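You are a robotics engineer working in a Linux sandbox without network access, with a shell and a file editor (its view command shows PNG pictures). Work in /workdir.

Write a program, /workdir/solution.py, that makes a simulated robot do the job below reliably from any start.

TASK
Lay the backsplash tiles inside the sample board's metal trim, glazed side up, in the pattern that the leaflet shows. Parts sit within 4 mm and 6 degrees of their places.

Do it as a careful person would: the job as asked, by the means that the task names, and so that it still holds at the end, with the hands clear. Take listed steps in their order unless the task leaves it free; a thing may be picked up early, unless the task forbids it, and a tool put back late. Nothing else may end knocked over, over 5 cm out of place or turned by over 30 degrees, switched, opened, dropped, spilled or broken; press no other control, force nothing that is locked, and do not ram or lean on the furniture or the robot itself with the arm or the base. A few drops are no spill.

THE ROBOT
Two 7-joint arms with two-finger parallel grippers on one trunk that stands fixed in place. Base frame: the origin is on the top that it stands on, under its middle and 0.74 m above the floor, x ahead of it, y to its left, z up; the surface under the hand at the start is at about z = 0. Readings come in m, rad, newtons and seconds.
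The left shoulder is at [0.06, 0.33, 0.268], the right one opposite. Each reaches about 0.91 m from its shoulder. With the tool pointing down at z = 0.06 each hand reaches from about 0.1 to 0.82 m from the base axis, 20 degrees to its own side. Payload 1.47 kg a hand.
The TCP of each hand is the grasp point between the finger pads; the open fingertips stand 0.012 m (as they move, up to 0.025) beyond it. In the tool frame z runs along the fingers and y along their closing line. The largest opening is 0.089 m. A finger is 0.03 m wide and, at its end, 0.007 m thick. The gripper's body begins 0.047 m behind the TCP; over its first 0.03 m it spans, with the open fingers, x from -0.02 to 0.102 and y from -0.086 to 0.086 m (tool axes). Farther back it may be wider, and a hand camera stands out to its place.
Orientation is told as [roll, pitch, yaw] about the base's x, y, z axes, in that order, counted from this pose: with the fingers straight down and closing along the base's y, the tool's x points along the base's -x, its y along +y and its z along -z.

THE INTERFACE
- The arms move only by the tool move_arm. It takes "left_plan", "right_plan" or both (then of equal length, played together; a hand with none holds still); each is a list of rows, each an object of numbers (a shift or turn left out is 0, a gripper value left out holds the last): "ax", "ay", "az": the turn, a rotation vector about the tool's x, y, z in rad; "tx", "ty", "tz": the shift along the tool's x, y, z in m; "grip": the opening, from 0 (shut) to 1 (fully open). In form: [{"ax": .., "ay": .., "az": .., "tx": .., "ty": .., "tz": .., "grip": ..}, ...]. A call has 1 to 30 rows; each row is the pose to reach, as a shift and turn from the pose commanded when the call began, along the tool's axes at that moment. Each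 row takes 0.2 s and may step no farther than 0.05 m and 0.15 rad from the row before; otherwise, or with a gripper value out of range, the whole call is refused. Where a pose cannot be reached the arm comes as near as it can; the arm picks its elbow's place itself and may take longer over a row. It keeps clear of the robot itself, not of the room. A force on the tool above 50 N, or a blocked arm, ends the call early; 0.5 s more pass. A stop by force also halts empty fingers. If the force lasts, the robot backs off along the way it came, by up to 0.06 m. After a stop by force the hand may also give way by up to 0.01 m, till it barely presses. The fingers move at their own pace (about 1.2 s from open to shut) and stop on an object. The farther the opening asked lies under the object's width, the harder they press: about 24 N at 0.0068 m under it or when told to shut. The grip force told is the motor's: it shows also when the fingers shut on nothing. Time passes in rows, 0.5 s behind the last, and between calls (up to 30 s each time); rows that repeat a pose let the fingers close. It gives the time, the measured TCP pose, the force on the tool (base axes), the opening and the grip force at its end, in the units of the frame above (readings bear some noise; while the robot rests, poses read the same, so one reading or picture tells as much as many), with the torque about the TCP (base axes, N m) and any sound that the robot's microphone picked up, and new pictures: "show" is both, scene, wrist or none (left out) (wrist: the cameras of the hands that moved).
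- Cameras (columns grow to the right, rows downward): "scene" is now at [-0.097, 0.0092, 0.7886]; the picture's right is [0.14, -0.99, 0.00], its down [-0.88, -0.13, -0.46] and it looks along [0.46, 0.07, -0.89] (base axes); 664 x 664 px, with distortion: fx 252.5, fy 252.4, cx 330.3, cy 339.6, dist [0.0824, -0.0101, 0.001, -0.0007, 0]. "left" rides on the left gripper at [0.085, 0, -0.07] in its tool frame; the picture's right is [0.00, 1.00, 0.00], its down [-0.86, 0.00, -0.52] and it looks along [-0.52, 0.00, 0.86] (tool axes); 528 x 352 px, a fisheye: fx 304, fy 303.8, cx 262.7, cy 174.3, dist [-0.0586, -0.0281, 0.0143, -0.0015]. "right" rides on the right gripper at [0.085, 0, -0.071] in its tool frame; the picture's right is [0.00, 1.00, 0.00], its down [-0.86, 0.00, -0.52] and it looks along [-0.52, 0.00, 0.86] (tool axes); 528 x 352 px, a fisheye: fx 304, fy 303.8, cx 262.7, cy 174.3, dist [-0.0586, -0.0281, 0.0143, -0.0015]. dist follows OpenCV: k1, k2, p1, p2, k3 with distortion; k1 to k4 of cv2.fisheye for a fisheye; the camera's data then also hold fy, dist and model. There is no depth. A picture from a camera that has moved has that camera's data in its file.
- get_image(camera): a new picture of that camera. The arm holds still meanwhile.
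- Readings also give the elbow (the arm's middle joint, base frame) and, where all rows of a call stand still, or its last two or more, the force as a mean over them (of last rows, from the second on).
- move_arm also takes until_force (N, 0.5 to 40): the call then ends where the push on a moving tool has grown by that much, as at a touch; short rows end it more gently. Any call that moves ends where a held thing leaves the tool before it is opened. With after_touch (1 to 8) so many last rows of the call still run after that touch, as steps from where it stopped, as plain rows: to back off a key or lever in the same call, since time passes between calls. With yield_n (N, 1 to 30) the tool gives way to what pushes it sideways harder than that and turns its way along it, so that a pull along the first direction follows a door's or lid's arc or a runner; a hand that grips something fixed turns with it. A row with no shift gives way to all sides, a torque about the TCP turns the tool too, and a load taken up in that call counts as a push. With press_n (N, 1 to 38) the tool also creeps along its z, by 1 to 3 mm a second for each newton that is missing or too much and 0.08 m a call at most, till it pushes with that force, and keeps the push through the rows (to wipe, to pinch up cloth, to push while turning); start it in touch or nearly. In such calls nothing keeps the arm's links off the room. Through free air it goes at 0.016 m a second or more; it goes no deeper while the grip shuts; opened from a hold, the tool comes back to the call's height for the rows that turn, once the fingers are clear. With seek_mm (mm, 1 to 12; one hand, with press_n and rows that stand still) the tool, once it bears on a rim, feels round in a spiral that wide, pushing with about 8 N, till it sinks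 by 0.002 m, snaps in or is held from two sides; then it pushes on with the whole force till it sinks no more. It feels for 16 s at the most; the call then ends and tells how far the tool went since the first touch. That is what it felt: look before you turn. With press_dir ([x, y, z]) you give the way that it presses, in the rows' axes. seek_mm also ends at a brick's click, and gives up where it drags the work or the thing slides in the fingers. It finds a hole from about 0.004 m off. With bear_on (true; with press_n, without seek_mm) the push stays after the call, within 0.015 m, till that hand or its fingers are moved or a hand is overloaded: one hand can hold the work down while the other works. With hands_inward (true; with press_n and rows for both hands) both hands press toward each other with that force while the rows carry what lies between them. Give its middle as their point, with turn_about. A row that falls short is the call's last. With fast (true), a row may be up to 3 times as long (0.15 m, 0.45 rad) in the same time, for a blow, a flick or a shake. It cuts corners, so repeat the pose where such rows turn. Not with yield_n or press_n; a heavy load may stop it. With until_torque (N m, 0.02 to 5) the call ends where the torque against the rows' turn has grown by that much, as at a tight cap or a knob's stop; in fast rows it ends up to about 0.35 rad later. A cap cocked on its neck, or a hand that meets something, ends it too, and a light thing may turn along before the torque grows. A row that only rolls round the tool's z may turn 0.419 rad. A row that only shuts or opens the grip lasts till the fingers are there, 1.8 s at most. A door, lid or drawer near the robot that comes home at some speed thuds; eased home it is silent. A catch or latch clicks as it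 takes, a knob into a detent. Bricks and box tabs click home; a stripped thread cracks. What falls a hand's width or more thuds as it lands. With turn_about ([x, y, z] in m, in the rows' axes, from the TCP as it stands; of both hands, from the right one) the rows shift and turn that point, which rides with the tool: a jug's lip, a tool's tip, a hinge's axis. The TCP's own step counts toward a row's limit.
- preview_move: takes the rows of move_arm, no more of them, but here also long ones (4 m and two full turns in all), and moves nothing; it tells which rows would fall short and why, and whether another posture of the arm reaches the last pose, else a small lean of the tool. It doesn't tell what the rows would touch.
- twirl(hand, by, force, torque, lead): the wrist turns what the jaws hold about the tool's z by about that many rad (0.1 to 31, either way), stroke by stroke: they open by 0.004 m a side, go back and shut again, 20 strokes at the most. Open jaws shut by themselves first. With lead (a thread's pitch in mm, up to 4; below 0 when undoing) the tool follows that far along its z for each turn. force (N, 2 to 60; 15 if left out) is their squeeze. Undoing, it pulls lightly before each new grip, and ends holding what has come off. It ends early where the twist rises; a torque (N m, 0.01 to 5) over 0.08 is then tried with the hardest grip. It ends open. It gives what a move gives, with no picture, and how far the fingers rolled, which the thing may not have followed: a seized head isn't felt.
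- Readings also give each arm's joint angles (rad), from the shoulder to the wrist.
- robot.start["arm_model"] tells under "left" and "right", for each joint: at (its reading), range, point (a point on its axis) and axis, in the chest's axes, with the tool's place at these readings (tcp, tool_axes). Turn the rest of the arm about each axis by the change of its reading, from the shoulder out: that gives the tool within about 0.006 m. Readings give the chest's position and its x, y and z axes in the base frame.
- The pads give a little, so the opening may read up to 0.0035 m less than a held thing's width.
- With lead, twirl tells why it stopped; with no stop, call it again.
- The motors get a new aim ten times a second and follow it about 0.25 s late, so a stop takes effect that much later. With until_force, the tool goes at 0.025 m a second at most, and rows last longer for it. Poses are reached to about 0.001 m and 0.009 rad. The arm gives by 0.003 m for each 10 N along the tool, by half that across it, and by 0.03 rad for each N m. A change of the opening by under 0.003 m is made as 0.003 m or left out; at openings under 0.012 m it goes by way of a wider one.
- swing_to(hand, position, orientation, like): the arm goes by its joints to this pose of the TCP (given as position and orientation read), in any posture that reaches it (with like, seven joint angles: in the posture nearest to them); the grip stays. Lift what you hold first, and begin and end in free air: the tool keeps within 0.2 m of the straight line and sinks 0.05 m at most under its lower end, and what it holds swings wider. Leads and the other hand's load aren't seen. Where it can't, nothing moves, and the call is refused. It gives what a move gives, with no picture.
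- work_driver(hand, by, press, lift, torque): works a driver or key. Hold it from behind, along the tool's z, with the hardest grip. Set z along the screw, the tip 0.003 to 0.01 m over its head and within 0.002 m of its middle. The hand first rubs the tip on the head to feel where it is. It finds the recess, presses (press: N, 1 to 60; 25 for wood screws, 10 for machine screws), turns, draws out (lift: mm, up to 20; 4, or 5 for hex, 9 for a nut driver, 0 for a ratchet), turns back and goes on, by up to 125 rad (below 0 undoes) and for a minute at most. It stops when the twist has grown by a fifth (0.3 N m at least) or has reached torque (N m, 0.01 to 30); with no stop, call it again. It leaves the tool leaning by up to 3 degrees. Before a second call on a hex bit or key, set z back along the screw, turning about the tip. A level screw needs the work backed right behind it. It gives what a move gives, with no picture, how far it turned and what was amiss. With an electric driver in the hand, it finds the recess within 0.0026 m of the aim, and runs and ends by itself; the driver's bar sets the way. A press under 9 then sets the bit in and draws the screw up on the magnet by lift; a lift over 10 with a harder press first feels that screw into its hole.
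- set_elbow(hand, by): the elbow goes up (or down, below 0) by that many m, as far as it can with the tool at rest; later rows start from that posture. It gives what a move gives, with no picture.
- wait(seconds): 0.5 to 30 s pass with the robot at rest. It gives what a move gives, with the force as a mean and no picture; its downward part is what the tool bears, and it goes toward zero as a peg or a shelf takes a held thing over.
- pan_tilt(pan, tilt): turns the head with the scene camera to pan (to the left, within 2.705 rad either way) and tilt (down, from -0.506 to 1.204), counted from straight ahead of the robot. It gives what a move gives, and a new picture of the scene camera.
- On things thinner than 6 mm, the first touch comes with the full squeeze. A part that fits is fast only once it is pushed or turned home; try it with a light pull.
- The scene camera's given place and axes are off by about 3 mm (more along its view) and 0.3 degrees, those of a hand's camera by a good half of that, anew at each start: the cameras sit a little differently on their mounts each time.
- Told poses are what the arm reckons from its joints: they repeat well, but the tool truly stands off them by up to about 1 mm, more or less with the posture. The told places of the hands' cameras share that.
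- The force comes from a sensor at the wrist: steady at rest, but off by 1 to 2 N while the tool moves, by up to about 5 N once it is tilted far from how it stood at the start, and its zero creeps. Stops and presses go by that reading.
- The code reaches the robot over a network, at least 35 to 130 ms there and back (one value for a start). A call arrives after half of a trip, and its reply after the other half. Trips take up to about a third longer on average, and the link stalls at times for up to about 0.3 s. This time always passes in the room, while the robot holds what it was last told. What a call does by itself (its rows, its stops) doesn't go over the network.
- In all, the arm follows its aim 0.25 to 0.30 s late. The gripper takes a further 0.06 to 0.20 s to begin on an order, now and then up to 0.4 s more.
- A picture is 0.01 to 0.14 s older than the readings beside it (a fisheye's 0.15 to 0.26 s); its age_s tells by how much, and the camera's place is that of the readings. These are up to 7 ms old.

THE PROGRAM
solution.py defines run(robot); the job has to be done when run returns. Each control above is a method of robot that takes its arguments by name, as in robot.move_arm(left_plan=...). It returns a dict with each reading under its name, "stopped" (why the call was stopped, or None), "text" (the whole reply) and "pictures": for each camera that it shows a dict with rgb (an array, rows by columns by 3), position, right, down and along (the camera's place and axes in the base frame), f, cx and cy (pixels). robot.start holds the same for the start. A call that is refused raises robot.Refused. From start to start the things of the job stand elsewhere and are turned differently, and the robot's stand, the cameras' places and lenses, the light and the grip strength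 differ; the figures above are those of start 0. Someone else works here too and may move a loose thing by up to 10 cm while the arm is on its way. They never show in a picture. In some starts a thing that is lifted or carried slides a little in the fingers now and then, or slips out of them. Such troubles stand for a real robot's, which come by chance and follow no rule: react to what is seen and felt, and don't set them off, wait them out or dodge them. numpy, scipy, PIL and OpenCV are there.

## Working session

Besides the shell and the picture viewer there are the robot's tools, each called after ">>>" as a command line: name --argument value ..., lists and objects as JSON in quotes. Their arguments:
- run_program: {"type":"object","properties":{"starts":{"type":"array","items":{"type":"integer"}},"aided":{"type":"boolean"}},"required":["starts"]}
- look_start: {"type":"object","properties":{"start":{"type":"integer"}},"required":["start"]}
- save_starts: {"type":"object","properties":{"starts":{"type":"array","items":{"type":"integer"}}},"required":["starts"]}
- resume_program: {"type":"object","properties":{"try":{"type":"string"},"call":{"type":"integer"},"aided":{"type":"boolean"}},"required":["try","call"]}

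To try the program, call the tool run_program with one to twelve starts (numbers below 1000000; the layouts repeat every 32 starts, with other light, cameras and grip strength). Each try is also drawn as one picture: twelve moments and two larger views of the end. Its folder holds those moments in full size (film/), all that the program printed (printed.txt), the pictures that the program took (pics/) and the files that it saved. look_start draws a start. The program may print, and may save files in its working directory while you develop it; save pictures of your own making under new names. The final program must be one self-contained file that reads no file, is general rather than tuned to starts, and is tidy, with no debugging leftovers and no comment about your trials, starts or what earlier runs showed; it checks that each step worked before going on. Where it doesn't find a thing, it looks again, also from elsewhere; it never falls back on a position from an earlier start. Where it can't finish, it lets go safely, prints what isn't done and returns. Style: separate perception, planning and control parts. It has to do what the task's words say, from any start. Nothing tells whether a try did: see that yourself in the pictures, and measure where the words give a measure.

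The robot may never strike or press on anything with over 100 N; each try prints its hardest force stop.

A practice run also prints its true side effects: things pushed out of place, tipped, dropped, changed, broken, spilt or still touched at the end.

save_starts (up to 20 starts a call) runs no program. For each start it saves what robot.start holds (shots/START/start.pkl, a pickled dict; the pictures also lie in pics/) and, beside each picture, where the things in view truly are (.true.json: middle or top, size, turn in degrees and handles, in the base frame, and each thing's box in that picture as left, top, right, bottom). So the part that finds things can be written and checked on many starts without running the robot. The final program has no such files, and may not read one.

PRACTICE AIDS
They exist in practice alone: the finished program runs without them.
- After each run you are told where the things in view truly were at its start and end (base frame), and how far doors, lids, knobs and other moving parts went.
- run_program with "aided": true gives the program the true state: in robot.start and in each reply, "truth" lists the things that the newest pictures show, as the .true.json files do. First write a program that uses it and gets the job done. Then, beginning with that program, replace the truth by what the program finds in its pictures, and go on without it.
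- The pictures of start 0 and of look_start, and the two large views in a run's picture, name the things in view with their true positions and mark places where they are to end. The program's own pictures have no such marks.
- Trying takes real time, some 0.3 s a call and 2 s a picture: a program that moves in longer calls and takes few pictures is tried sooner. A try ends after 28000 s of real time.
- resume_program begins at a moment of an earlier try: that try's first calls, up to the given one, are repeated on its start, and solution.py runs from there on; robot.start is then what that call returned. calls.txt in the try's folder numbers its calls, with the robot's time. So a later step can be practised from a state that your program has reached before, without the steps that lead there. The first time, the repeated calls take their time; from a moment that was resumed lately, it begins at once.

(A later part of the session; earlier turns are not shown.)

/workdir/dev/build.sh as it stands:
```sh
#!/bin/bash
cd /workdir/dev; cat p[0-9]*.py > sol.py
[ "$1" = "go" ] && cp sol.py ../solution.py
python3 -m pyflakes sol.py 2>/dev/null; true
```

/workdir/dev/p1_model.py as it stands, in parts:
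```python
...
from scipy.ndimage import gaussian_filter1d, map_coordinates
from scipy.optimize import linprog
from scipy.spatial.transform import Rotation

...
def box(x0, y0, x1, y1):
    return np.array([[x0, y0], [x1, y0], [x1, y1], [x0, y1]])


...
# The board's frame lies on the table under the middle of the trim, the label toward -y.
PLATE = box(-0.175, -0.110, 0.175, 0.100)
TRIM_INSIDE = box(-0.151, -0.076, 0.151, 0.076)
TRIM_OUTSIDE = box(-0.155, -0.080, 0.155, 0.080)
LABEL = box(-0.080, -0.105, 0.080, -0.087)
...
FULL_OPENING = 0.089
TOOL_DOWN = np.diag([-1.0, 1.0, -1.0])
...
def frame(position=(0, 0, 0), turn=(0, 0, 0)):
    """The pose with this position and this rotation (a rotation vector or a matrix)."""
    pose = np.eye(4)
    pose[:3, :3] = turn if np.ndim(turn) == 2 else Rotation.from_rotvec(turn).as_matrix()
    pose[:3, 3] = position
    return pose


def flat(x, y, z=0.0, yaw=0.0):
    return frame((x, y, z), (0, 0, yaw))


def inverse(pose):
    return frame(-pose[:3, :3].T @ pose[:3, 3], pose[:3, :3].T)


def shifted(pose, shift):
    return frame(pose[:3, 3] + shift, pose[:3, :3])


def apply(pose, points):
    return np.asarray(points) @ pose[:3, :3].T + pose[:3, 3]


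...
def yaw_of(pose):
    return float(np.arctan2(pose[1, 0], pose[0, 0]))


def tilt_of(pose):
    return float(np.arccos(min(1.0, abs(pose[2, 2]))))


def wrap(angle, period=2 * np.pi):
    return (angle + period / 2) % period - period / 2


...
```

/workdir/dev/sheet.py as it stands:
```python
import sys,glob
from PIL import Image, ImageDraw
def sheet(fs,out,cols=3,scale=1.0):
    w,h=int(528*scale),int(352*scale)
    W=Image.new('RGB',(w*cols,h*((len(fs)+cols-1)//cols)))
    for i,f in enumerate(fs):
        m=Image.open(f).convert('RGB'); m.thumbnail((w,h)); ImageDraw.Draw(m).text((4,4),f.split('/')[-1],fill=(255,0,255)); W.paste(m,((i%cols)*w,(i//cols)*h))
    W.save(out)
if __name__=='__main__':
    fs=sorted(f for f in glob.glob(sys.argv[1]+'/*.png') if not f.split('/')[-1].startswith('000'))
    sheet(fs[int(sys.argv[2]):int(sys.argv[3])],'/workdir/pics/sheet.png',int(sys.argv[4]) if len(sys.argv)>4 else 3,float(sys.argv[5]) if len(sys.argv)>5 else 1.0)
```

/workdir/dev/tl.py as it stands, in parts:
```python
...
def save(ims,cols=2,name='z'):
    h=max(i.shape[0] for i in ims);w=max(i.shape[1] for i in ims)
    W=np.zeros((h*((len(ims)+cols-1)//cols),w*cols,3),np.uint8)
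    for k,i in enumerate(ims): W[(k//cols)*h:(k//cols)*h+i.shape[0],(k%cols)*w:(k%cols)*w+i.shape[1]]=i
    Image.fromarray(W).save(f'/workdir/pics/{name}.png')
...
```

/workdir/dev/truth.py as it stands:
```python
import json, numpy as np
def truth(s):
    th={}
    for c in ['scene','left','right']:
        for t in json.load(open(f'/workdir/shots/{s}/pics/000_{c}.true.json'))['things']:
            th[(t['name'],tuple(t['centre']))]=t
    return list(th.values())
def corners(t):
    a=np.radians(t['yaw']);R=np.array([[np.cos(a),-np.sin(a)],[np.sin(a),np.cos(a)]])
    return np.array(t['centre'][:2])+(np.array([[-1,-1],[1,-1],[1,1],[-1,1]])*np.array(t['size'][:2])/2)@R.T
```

View /workdir/pics/sheet.png

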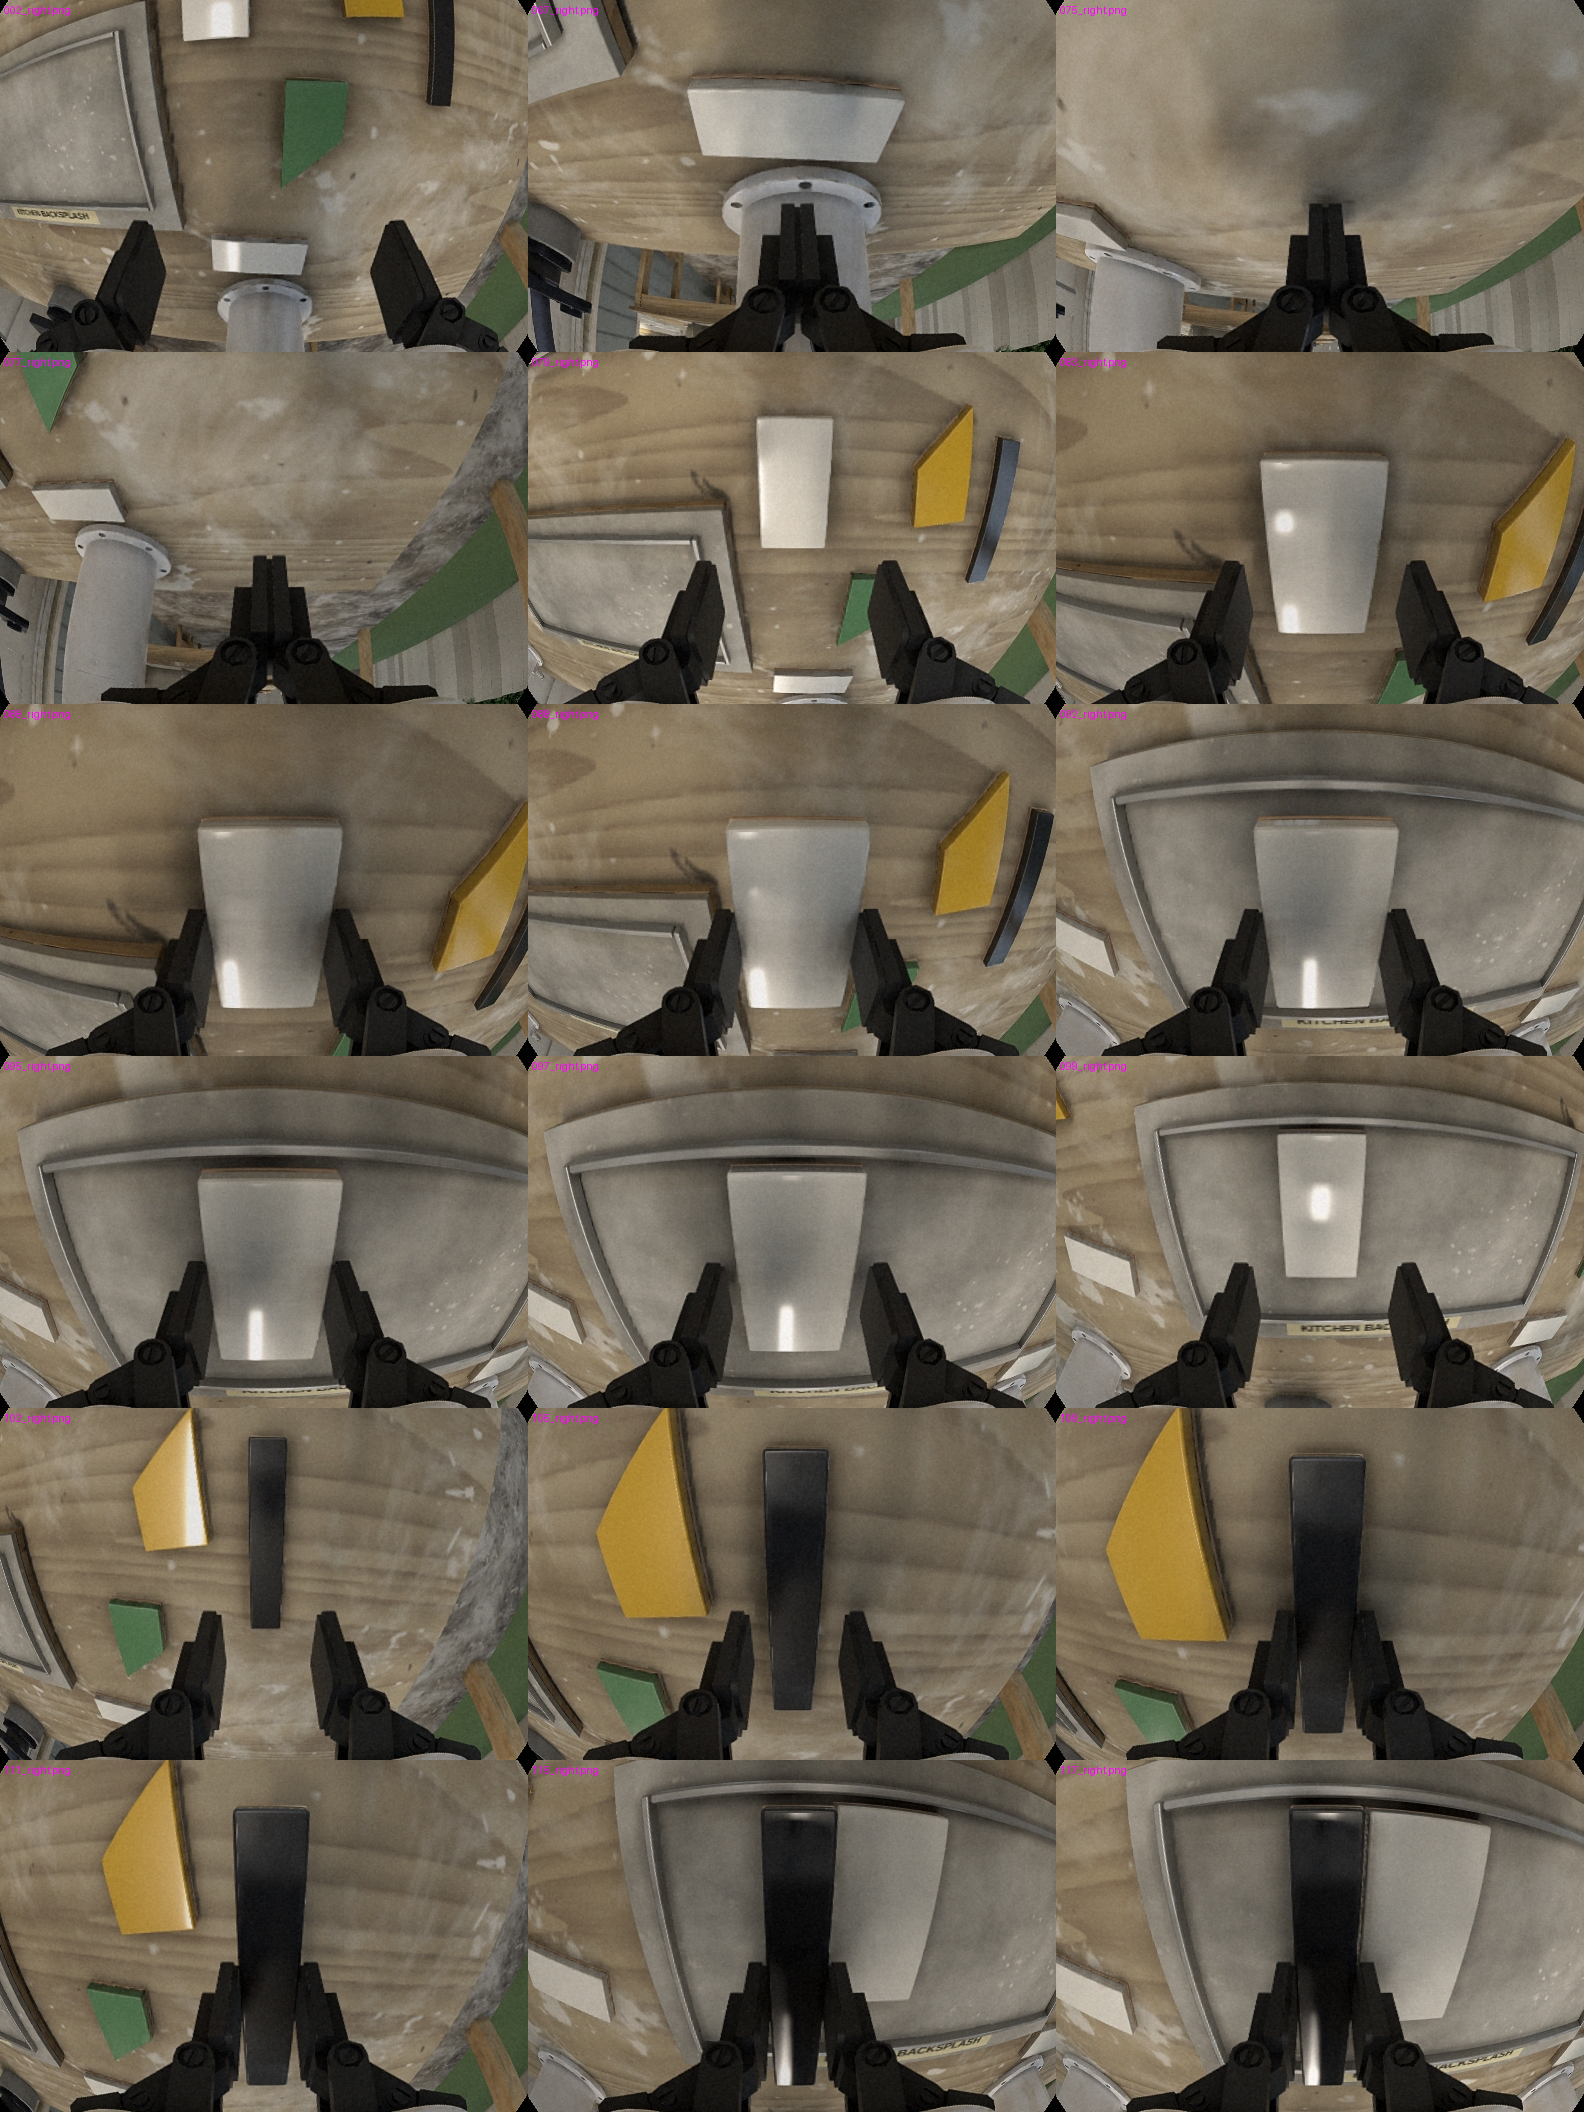

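```bash
cd /workdir; python3 dev/sheet.py keep/leaf0 0 9 3 1.0; cp pics/sheet.png pics/s1.png; python3 - <<'E'
from PIL import Image
a=[Image.open(f'/workdir/keep/rest1/{n}.png').convert('RGB') for n in ('002_left','005_right','006_scene')]
W=Image.new('RGB',(528+664,704));W.paste(a[0],(0,0));W.paste(a[1],(0,352));W.paste(a[2],(528,0));W.save('/workdir/pics/s2.png')
E
python3 - <<'E'
import sys; sys.path.insert(0,'/workdir/dev')
from truth import *
for s in range(16):
    T=truth(s)
    print(s,len(T),[ (t['name'][:4],t['centre'][:2],t['yaw']) for t in T if t['name'] in('leaflet','tile sample board')])
print(T[0])
E
```

```text
0 13 [('tile', [0.276, 0.047], 178.0), ('leaf', [0.667, 0.072], -90.0)]
1 13 [('tile', [0.311, -0.072], -88.0), ('leaf', [0.669, -0.146], -89.0)]
2 13 [('tile', [0.324, 0.109], -94.0), ('leaf', [0.681, 0.07], -89.0)]
3 13 [('tile', [0.349, 0.0], -90.0), ('leaf', [0.679, -0.02], -90.0)]
4 13 [('tile', [0.352, -0.064], 172.0), ('leaf', [0.669, -0.043], -93.0)]
5 13 [('tile', [0.299, 0.046], 27.0), ('leaf', [0.638, 0.049], -88.0)]
6 13 [('tile', [0.279, 0.124], 91.0), ('leaf', [0.675, 0.031], -91.0)]
7 13 [('tile', [0.324, 0.003], -94.0), ('leaf', [0.679, -0.055], -89.0)]
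8 13 [('tile', [0.297, -0.046], -179.0), ('leaf', [0.679, -0.12], -90.0)]
9 13 [('tile', [0.349, 0.0], -90.0), ('leaf', [0.665, -0.046], -90.0)]
10 13 [('tile', [0.367, 0.114], -94.0), ('leaf', [0.679, 0.08], -90.0)]
11 13 [('tile', [0.249, -0.05], -90.0), ('leaf', [0.579, -0.07], -90.0)]
12 13 [('tile', [0.213, 0.013], -95.0), ('leaf', [0.66, -0.024], -90.0)]
13 13 [('tile', [0.374, -0.067], -2.0), ('leaf', [0.678, -0.073], -91.0)]
14 13 [('tile', [0.205, 0.019], -87.0), ('leaf', [0.629, -0.02], -90.0)]
15 13 [('tile', [0.349, -0.1], -90.0), ('leaf', [0.663, -0.113], -88.0)]
{'name': 'tile sample board', 'centre': [0.349, -0.1, 0.015], 'size': [0.35, 0.21, 0.029], 'yaw': -90.0, 'tilt': 0, 'foot_top_z': [0.0, 0.029], 'box': [248, -31, 519, 149]}
```

View /workdir/pics/s1.png

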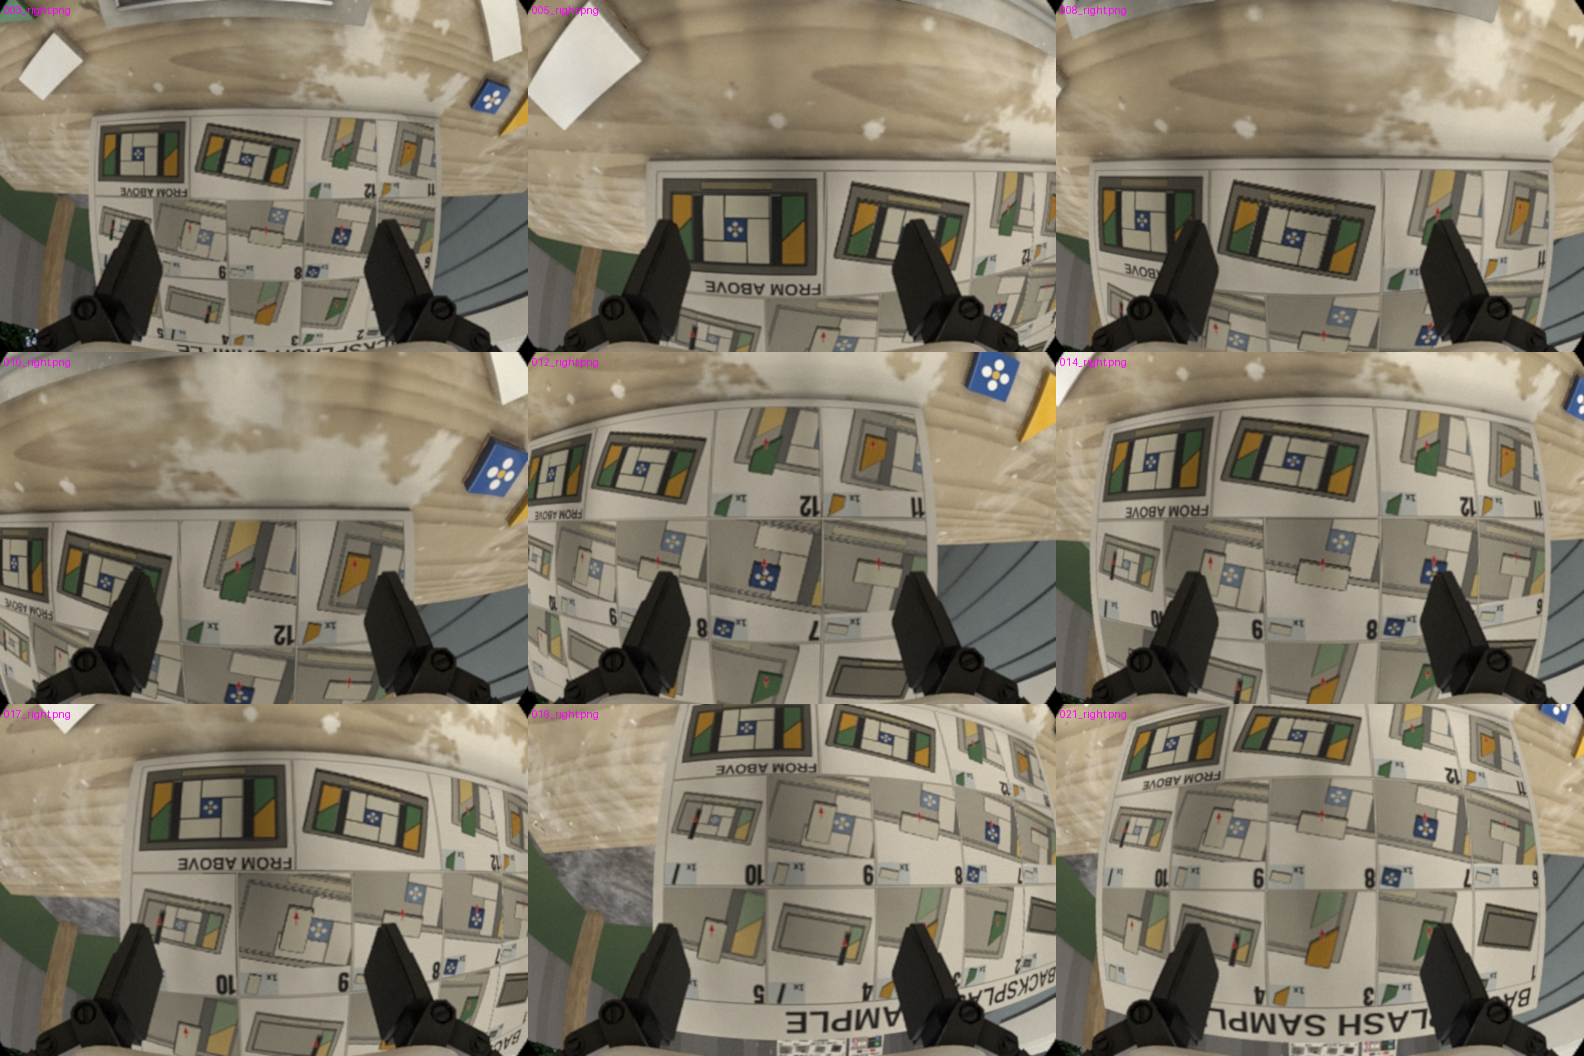

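View /workdir/pics/s2.png

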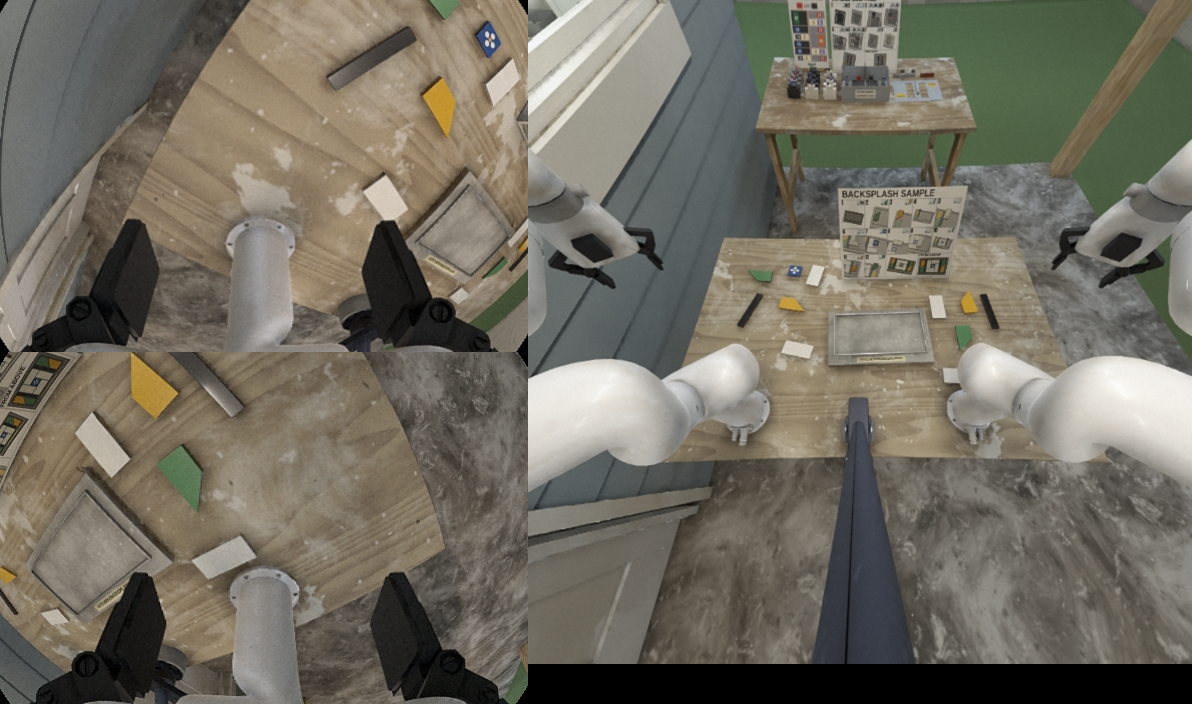

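```bash
cd /workdir/dev
python3 - <<'E'
import re
s=open('p1_model.py').read()
s=s.replace("from scipy.optimize import linprog\n","")
s=s.replace("PLATE = box(-0.175, -0.110, 0.175, 0.100)","PLATE = box(-0.1746, -0.1102, 0.1746, 0.0990)")
s=s.replace("TRIM_OUTSIDE = box(-0.155, -0.080, 0.155, 0.080)","TRIM_OUTSIDE = box(-0.1544, -0.0794, 0.1544, 0.0794)")
s=s.replace('''def inverse(pose):''','''def hand_pose(position, heading, lean=(0.0, 0.0, 0.0)):
    """Fingers down and the hand's camera toward the heading, then leant by a rotation vector."""
    return frame(position, lean) @ flat(0, 0, 0, heading + np.pi) @ frame(turn=TOOL_DOWN)


def heading_and_lean(tool):
    axis = np.cross([0, 0, -1.0], tool[:3, 2])
    lean = axis / np.sinc(tilt_of(tool) / np.pi)
    return yaw_of(frame(turn=-lean) @ tool), lean


def turn_between(a, b):
    return Rotation.from_matrix(a[:3, :3].T @ b[:3, :3]).as_rotvec()


def blend(a, b, share):
    return shifted(a @ frame(turn=share * turn_between(a, b)), share * (b[:3, 3] - a[:3, 3]))


def inverse(pose):''')
open('p1_model.py','w').write(s)
E
cat > p4a_arm.py <<'E'
# ----------------------------------------------------------------------------
# Control: one arm
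# ----------------------------------------------------------------------------


class Link:
    """The connection to the robot, with the newest readings."""

    def __init__(self, robot):
        self.robot = robot
        self.readings = dict(robot.start)

    def call(self, name, **arguments):
        reply = getattr(self.robot, name)(**arguments)
        if "left_position" in reply or "right_position" in reply:
            self.readings.update(reply)
        return reply

    def picture(self, camera):
        return self.call("get_image", camera=camera)["pictures"][camera]


class Arm:
    ROW_KEYS = ("tx", "ty", "tz", "ax", "ay", "az")
    ROW_TURN = 0.135

    def __init__(self, link, name):
        self.link, self.name = link, name
        self.chain = Chain(link.readings["arm_model"][name], link.readings["chest position"])
        self.mount = np.eye(4)
        self.calibrated = False

    def reading(self, what):
        return self.link.readings[f"{self.name}_{what}"]

    @property
    def pose(self):
        turn = Rotation.from_euler("xyz", self.reading("orientation")).as_matrix()
        return frame(self.reading("position"), turn @ TOOL_DOWN)

    @property
    def opening(self):
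        return self.reading("grip_width")

    @property
    def bones(self):
        return self.chain.bones(self.reading("joint angles"))

    def _rows(self, start, poses):
        rows, last = [], np.zeros(3)
        for pose in poses:
            turn = turn_between(start, pose)
            axis = turn / (np.linalg.norm(turn) + 1e-12)
            last = turn + axis * 2 * np.pi * np.round((last - turn) @ axis / (2 * np.pi))
            rows.append(dict(zip(self.ROW_KEYS, map(float, [*apply(inverse(start), pose[:3, 3]), *last]))))
        return rows

    def _send(self, poses, opening=None, **options):
        rows = self._rows(self.pose, poses)
        if opening is not None:
            rows = [dict(row, grip=min(1.0, opening / FULL_OPENING)) for row in rows]
        return self.link.call("move_arm", **{f"{self.name}_plan": rows}, **options)

    def can_follow(self, legs):
        start = hand_pose(self.pose[:3, 3], heading_and_lean(self.pose)[0]) if tilt_of(self.pose) < 0.03 else self.pose
        poses = divide(start, legs, 0.15, 0.9)
        try:
            reply = self.link.call("preview_move", **{f"{self.name}_plan": self._rows(start, poses)})
        except self.link.robot.Refused:
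            return False
        return "every row is in reach" in reply["text"]

    def follow(self, legs, step=0.04, opening=None, **options):
        """Moves along the legs of a path, with a short rest after each. Tells why it stopped, or None."""
        poses = divide(self.pose, legs, step, self.ROW_TURN, rest="until_force" not in options)
        while poses:
            first = divide(self.pose, [poses[:1]], 0.049, 0.149)
            batch, poses = (first + poses[1:])[:30], (first + poses[1:])[30:]
            stopped = self._send(batch, opening, **options)["stopped"]
            if stopped:
                return stopped
            if np.linalg.norm(self.pose[:3, 3] - batch[-1][:3, 3]) > 0.012:
                return "fell short"
        return None

    def go(self, pose, **options):
        return self.follow([[pose]], **options)

    def settle(self, pose, tolerance=0.0004, tries=6):
        """Works off the joints' play with small corrections, as far as the readings show it."""
        for _ in range(tries):
            error = inverse(self.pose) @ pose
            turn = np.abs(turn_between(self.pose, pose)) * [0.03, 0.04, 0.07]
            if max(np.abs(error[:3, 3]).max(), turn.max()) < tolerance:
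                break
            self._send(divide(self.pose, [[pose]], 0.005, 0.05))

    def grip(self, opening):
        self.link.call("move_arm", **{f"{self.name}_plan": [{"grip": min(1.0, opening / FULL_OPENING)}]})

    def swing(self, pose):
        """Goes to a pose by the joints, in the plain elbow-up posture."""
        orientation = Rotation.from_matrix(pose[:3, :3] @ TOOL_DOWN).as_euler("xyz")
        self.link.call("swing_to", hand=self.name, position=pose[:3, 3].tolist(),
                       orientation=orientation.tolist(), like=self.chain.plain_posture(pose))


E
cat > p3a_paths.py <<'E'
# ----------------------------------------------------------------------------
# Planning: reach and paths
# ----------------------------------------------------------------------------

NEAREST = 0.205
FARTHEST = 0.76
WRIST_RANGE = 2.85
TRAVEL_HEIGHT = 0.10


class Chain:
    """An arm's kinematic chain."""

    def __init__(self, model, chest):
        self.angles = np.array(model["at"])
        self.points = np.vstack([model["point"], model["tcp"]]) + chest
        self.axes = np.array(model["axis"])
        self.base = self.points[0, :2]
        self.side = np.sign(self.base[1])

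    def bones(self, angles):
        """The line through the arm's foot, its joints and the TCP."""
        moved, line = np.eye(4), [np.append(self.base, 0.0)]
        for point, axis, change in zip(self.points, self.axes, np.asarray(angles) - self.angles):
            line.append(apply(moved, point))
            moved = moved @ frame(point, axis / np.linalg.norm(axis) * change) @ frame(-point)
        return np.array(line + [apply(moved, self.points[-1])])

    def polar(self, point):
        x, y = point[:2] - self.base
        return float(np.hypot(x, y)), float(np.arctan2(y, x))

    def spin(self, tool):
        """How far the wrist is turned from where the camera faces away from the arm's foot."""
        return wrap(heading_and_lean(tool)[0] - self.polar(tool[:3, 3])[1])

    def pose_at(self, radius, bearing, z, spin=0.0):
        x, y = self.base + radius * np.array([np.cos(bearing), np.sin(bearing)])
        return hand_pose((x, y, z), bearing + spin)

    def pose_over(self, point, z, spin=0.0):
        return self.pose_at(*self.polar(point), z, spin)

    def plain_posture(self, tool):
        sense = np.sign(self.axes[0, 2])
        return [float(sense * self.polar(tool[:3, 3])[1]), 0.0, 0.0, 1.8, 0.0, 1.3, float(-sense * self.spin(tool))]

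    @property
    def rest(self):
        return self.pose_at(0.30, 0.6 * self.side, 0.33)

    def crossing(self, start, goal, bend=0.0):
        """A path that keeps off the arm's foot, and the wrist off its limit. "bend" draws it inward."""
        least = min(0.225, self.polar(start[:3, 3])[0], self.polar(goal[:3, 3])[0])
        poses = []
        for share in np.linspace(0, 1, 17)[1:]:
            point = start[:3, 3] + share * (goal[:3, 3] - start[:3, 3])
            radius, bearing = self.polar(point)
            radius = max(least, radius - bend * np.sin(np.pi * share) ** 0.5)
            spin = self.spin(start) + share * (self.spin(goal) - self.spin(start))
            lean = heading_and_lean(start)[1] * (1 - share) + heading_and_lean(goal)[1] * share
            poses.append(hand_pose(self.pose_at(radius, bearing, point[2])[:3, 3], bearing + spin, lean))
        return poses


def raised(pose, z):
    return shifted(pose, (0, 0, max(0.0, z - pose[2, 3])))


def divide(start, legs, step, turn, rest=False):
    """Evenly spaced poses along each leg of a path, no farther apart than the step and the turn."""
    poses = []
    for leg in legs:
        line = [start, *leg]
        lengths = np.cumsum([0.0] + [max(np.linalg.norm(b[:3, 3] - a[:3, 3]) / step,
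                                         np.linalg.norm(turn_between(a, b)) / turn, 1e-9)
                                     for a, b in zip(line, leg)])
        marks = np.linspace(0, lengths[-1], int(lengths[-1]) + 2)[1:]
        for place in np.interp(marks, lengths, np.arange(len(line))):
            index = min(int(place), len(leg) - 1)
            poses.append(blend(line[index], line[index + 1], place - index))
        start = leg[-1]
        poses += [start] * rest
    return poses


E
cat > x_gather.py <<'E'
def run(robot):
    np.set_printoptions(precision=4,suppress=True)
    link=Link(robot); arms=[Arm(link,n) for n in ('left','right')]
    import json
    log=[]
    def pic(cam,tag):
        link.picture(cam); log.append((tag,cam,{k:v for k,v in link.readings.items() if k.startswith(('left_','right_'))}))
    tr=robot.start['truth']
    things=tr if isinstance(tr,list) else sum([v if isinstance(v,list) else v['things'] for v in tr.values()],[])
    B=[t for t in things if 'board' in t['name']][0]['centre']
    for a in arms: a.swing(a.chain.rest); print(a.reading('joint angles'), link.readings['time_s'])
    for c in ('scene','left','right'): pic(c,'rest')
    for a in arms:
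        ch=a.chain
        g=ch.pose_at(0.42,0.0,0.33); print(a.follow([ch.crossing(a.pose,g)])); pic(a.name,'ahead')
        for z,spin in ((0.2,0.0),(0.2,1.6),(0.11,0.8),(0.2,-1.6),(0.11,-0.8)) if a.name=='right' else ((0.2,1.6),(0.11,0.0),(0.2,-1.6)):
            g=ch.pose_over(np.array(B),z,spin); legs=[ch.crossing(a.pose,g)]
            print(a.name,a.can_follow(legs),a.follow(legs),a.pose[:3,3]-g[:3,3],a.reading('joint angles'),link.readings['time_s']); pic(a.name,'cal')
        print(a.follow([ch.crossing(a.pose,ch.rest)]))
    json.dump(log,open('log.json','w'))
E
./build.sh; cat sol.py x_gather.py > ../solution.py
```

```text
(no output)
```

>>> run_program --starts '[0,1]' --aided true

```text
start 0: the program ran to its end; ended at 48 s after 35 calls; force stops 0; side effects: none; picture: runs/009_start0/film.png
truly, at the start (base frame, m): tile sample board middle [0.276, 0.047, 0.015], turned 178.0 degrees; angled tile middle [0.375, -0.184, 0.006], turned -20.0 degrees; angled tile middle [0.535, 0.438, 0.006], turned -91.0 degrees; liner tile middle [0.264, -0.367, 0.006], turned -92.0 degrees; mini subway tile middle [0.232, 0.308, 0.006], turned -126.0 degrees; mini subway tile middle [0.243, -0.222, 0.006], turned -87.0 degrees; flower tile middle [0.516, 0.342, 0.006], turned -92.0 degrees; mini subway tile middle [0.408, 0.296, 0.006], turned 129.0 degrees; mini subway tile middle [0.481, -0.161, 0.006], turned 26.0 degrees; liner tile middle [0.439, 0.557, 0.006], turned -136.0 degrees; angled tile middle [0.444, -0.333, 0.006], turned -36.0 degrees; angled tile middle [0.17, 0.431, 0.006], turned -72.0 degrees; leaflet middle [0.667, 0.072, 0.133], turned -90.0 degrees
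truly, at the end (base frame, m): tile sample board middle [0.276, 0.047, 0.015], turned 178.0 degrees; angled tile middle [0.375, -0.184, 0.006], turned -20.0 degrees; angled tile middle [0.535, 0.438, 0.006], turned -91.0 degrees; liner tile middle [0.264, -0.367, 0.006], turned -92.0 degrees; mini subway tile middle [0.232, 0.308, 0.006], turned -126.0 degrees; mini subway tile middle [0.243, -0.222, 0.006], turned -87.0 degrees; flower tile middle [0.516, 0.342, 0.006], turned -92.0 degrees; mini subway tile middle [0.408, 0.296, 0.006], turned 129.0 degrees; mini subway tile middle [0.481, -0.161, 0.006], turned 26.0 degrees; liner tile middle [0.439, 0.557, 0.006], turned -136.0 degrees; angled tile middle [0.444, -0.333, 0.006], turned -36.0 degrees; angled tile middle [0.17, 0.431, 0.006], turned -72.0 degrees
[-0.579, -0.616, -0.014, 2.299, -0.009, 1.454, 0.01] 3.9
[-0.578, -0.613, -0.016, 2.295, -0.01, 1.457, 0.012] 7.5
None
left True None [-0.0003 -0.0005 -0.0006] [-0.099, -0.593, 0.915, 2.449, 0.504, 1.14, 1.176] 13.0
left True None [ 0.0001 -0.0001  0.0005] [0.164, -0.25, 0.764, 2.606, 0.267, 0.74, -0.201] 16.4
left True None [0.0002 0.0007 0.0005] [0.452, -0.396, 0.433, 2.48, 0.192, 1.028, -1.765] 19.8
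None
None
right True None [-0.0007  0.0001  0.0009] [0.178, -0.127, 0.845, 2.215, 0.12, 1.018, -0.096] 31.4
right True None [ 0.0004 -0.0002 -0.0001] [0.325, -0.113, 0.705, 2.22, 0.087, 1.007, -1.669] 34.8
right True None [ 0.0005 -0.0002 -0.0003] [0.326, 0.084, 0.728, 2.337, -0.093, 0.745, -0.731] 36.9
right True None [ 0.     -0.0005  0.0003] [0.305, -0.113, 0.724, 2.218, 0.091, 1.014, 1.531] 41.5
right True None [ 0.      0.0009 -0.0001] [0.333, 0.084, 0.721, 2.337, -0.084, 0.742, 0.86] 43.7
None

start 1: the program ran to its end; ended at 47 s after 35 calls; force stops 0; side effects: none; picture: runs/009_start1/film.png
truly, at the start (base frame, m): tile sample board middle [0.311, -0.072, 0.015], turned -88.0 degrees; angled tile middle [0.304, -0.368, 0.006], turned 89.0 degrees; angled tile middle [0.448, 0.241, 0.006], turned 170.0 degrees; liner tile middle [0.416, -0.476, 0.006], turned 95.0 degrees; mini subway tile middle [0.262, 0.205, 0.006], turned -14.0 degrees; mini subway tile middle [0.168, -0.323, 0.006], turned 176.0 degrees; flower tile middle [0.609, 0.251, 0.006], turned 173.0 degrees; mini subway tile middle [0.585, 0.168, 0.006], turned 77.0 degrees; mini subway tile middle [0.435, -0.293, 0.006], turned -89.0 degrees; liner tile middle [0.424, 0.392, 0.006], turned -109.0 degrees; angled tile middle [0.457, -0.404, 0.006], turned -81.0 degrees; angled tile middle [0.581, 0.388, 0.006], turned -3.0 degrees; leaflet middle [0.669, -0.146, 0.133], turned -89.0 degrees
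truly, at the end (base frame, m): tile sample board middle [0.311, -0.072, 0.015], turned -88.0 degrees; angled tile middle [0.304, -0.368, 0.006], turned 89.0 degrees; angled tile middle [0.448, 0.241, 0.006], turned 170.0 degrees; liner tile middle [0.416, -0.476, 0.006], turned 95.0 degrees; mini subway tile middle [0.262, 0.205, 0.006], turned -14.0 degrees; mini subway tile middle [0.168, -0.323, 0.006], turned 176.0 degrees; flower tile middle [0.609, 0.251, 0.006], turned 173.0 degrees; mini subway tile middle [0.585, 0.168, 0.006], turned 77.0 degrees; mini subway tile middle [0.435, -0.293, 0.006], turned -89.0 degrees; liner tile middle [0.424, 0.392, 0.006], turned -109.0 degrees; angled tile middle [0.457, -0.404, 0.006], turned -81.0 degrees; angled tile middle [0.581, 0.388, 0.006], turned -3.0 degrees
[-0.574, -0.607, -0.019, 2.29, -0.012, 1.463, 0.01] 3.6
[-0.579, -0.613, -0.016, 2.295, -0.005, 1.457, 0.01] 7.1
None
left True None [-0.0004  0.0004 -0.0009] [-0.059, 0.087, 1.096, 2.077, -0.093, 1.025, 1.67] 13.1
left True None [ 0.     -0.0001  0.0003] [-0.126, 0.466, 1.206, 2.155, -0.569, 0.901, 0.408] 16.5
left True None [ 0.0002  0.0005 -0.0009] [-0.37, 0.712, 1.642, 2.032, -0.754, 1.267, -1.045] 19.9
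None
None
right True None [-0.0017 -0.0008 -0.0006] [0.133, -0.429, 0.621, 2.466, 0.281, 1.045, -0.236] 30.7
right True None [ 0.0002 -0.0005  0.0004] [0.429, -0.363, 0.344, 2.464, 0.143, 1.023, -1.724] 34.1
right True None [-0.0001  0.0001 -0.0002] [0.307, -0.192, 0.499, 2.597, 0.138, 0.723, -0.908] 36.3
right True None [ 0.0006 -0.0007  0.0004] [-0.098, -0.508, 0.815, 2.45, 0.408, 1.089, 1.255] 40.9
right True None [-0.0014  0.0005 -0.0006] [0.002, -0.244, 0.81, 2.597, 0.276, 0.735, 0.593] 43.1
None
```

```bash
ls /workdir/runs | tail
```

```text
002_start1
003_start0
004_start0
005_start0
006_start0
007_start1
008_start1
009_start0
009_start1
```

```bash
cd /workdir; ls runs/009_start0 runs/009_start0/pics | head -60; mkdir -p keep/g; for s in 0 1; do mkdir -p keep/g/$s; cp runs/009_start$s/pics/* runs/009_start$s/log.json keep/g/$s/; done
```

```text
runs/009_start0:
calls.txt
film
film.png
log.json
pics
printed.txt
solution.py

runs/009_start0/pics:
000_left.json
000_left.png
000_right.json
000_right.png
000_scene.json
000_scene.png
004_scene.json
004_scene.png
005_left.json
005_left.png
006_right.json
006_right.png
008_left.json
008_left.png
012_left.json
012_left.png
015_left.json
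015_left.png
019_left.json
019_left.png
023_right.json
023_right.png
027_right.json
027_right.png
030_right.json
030_right.png
034_right.json
034_right.png
037_right.json
037_right.png
041_right.json
041_right.png
```

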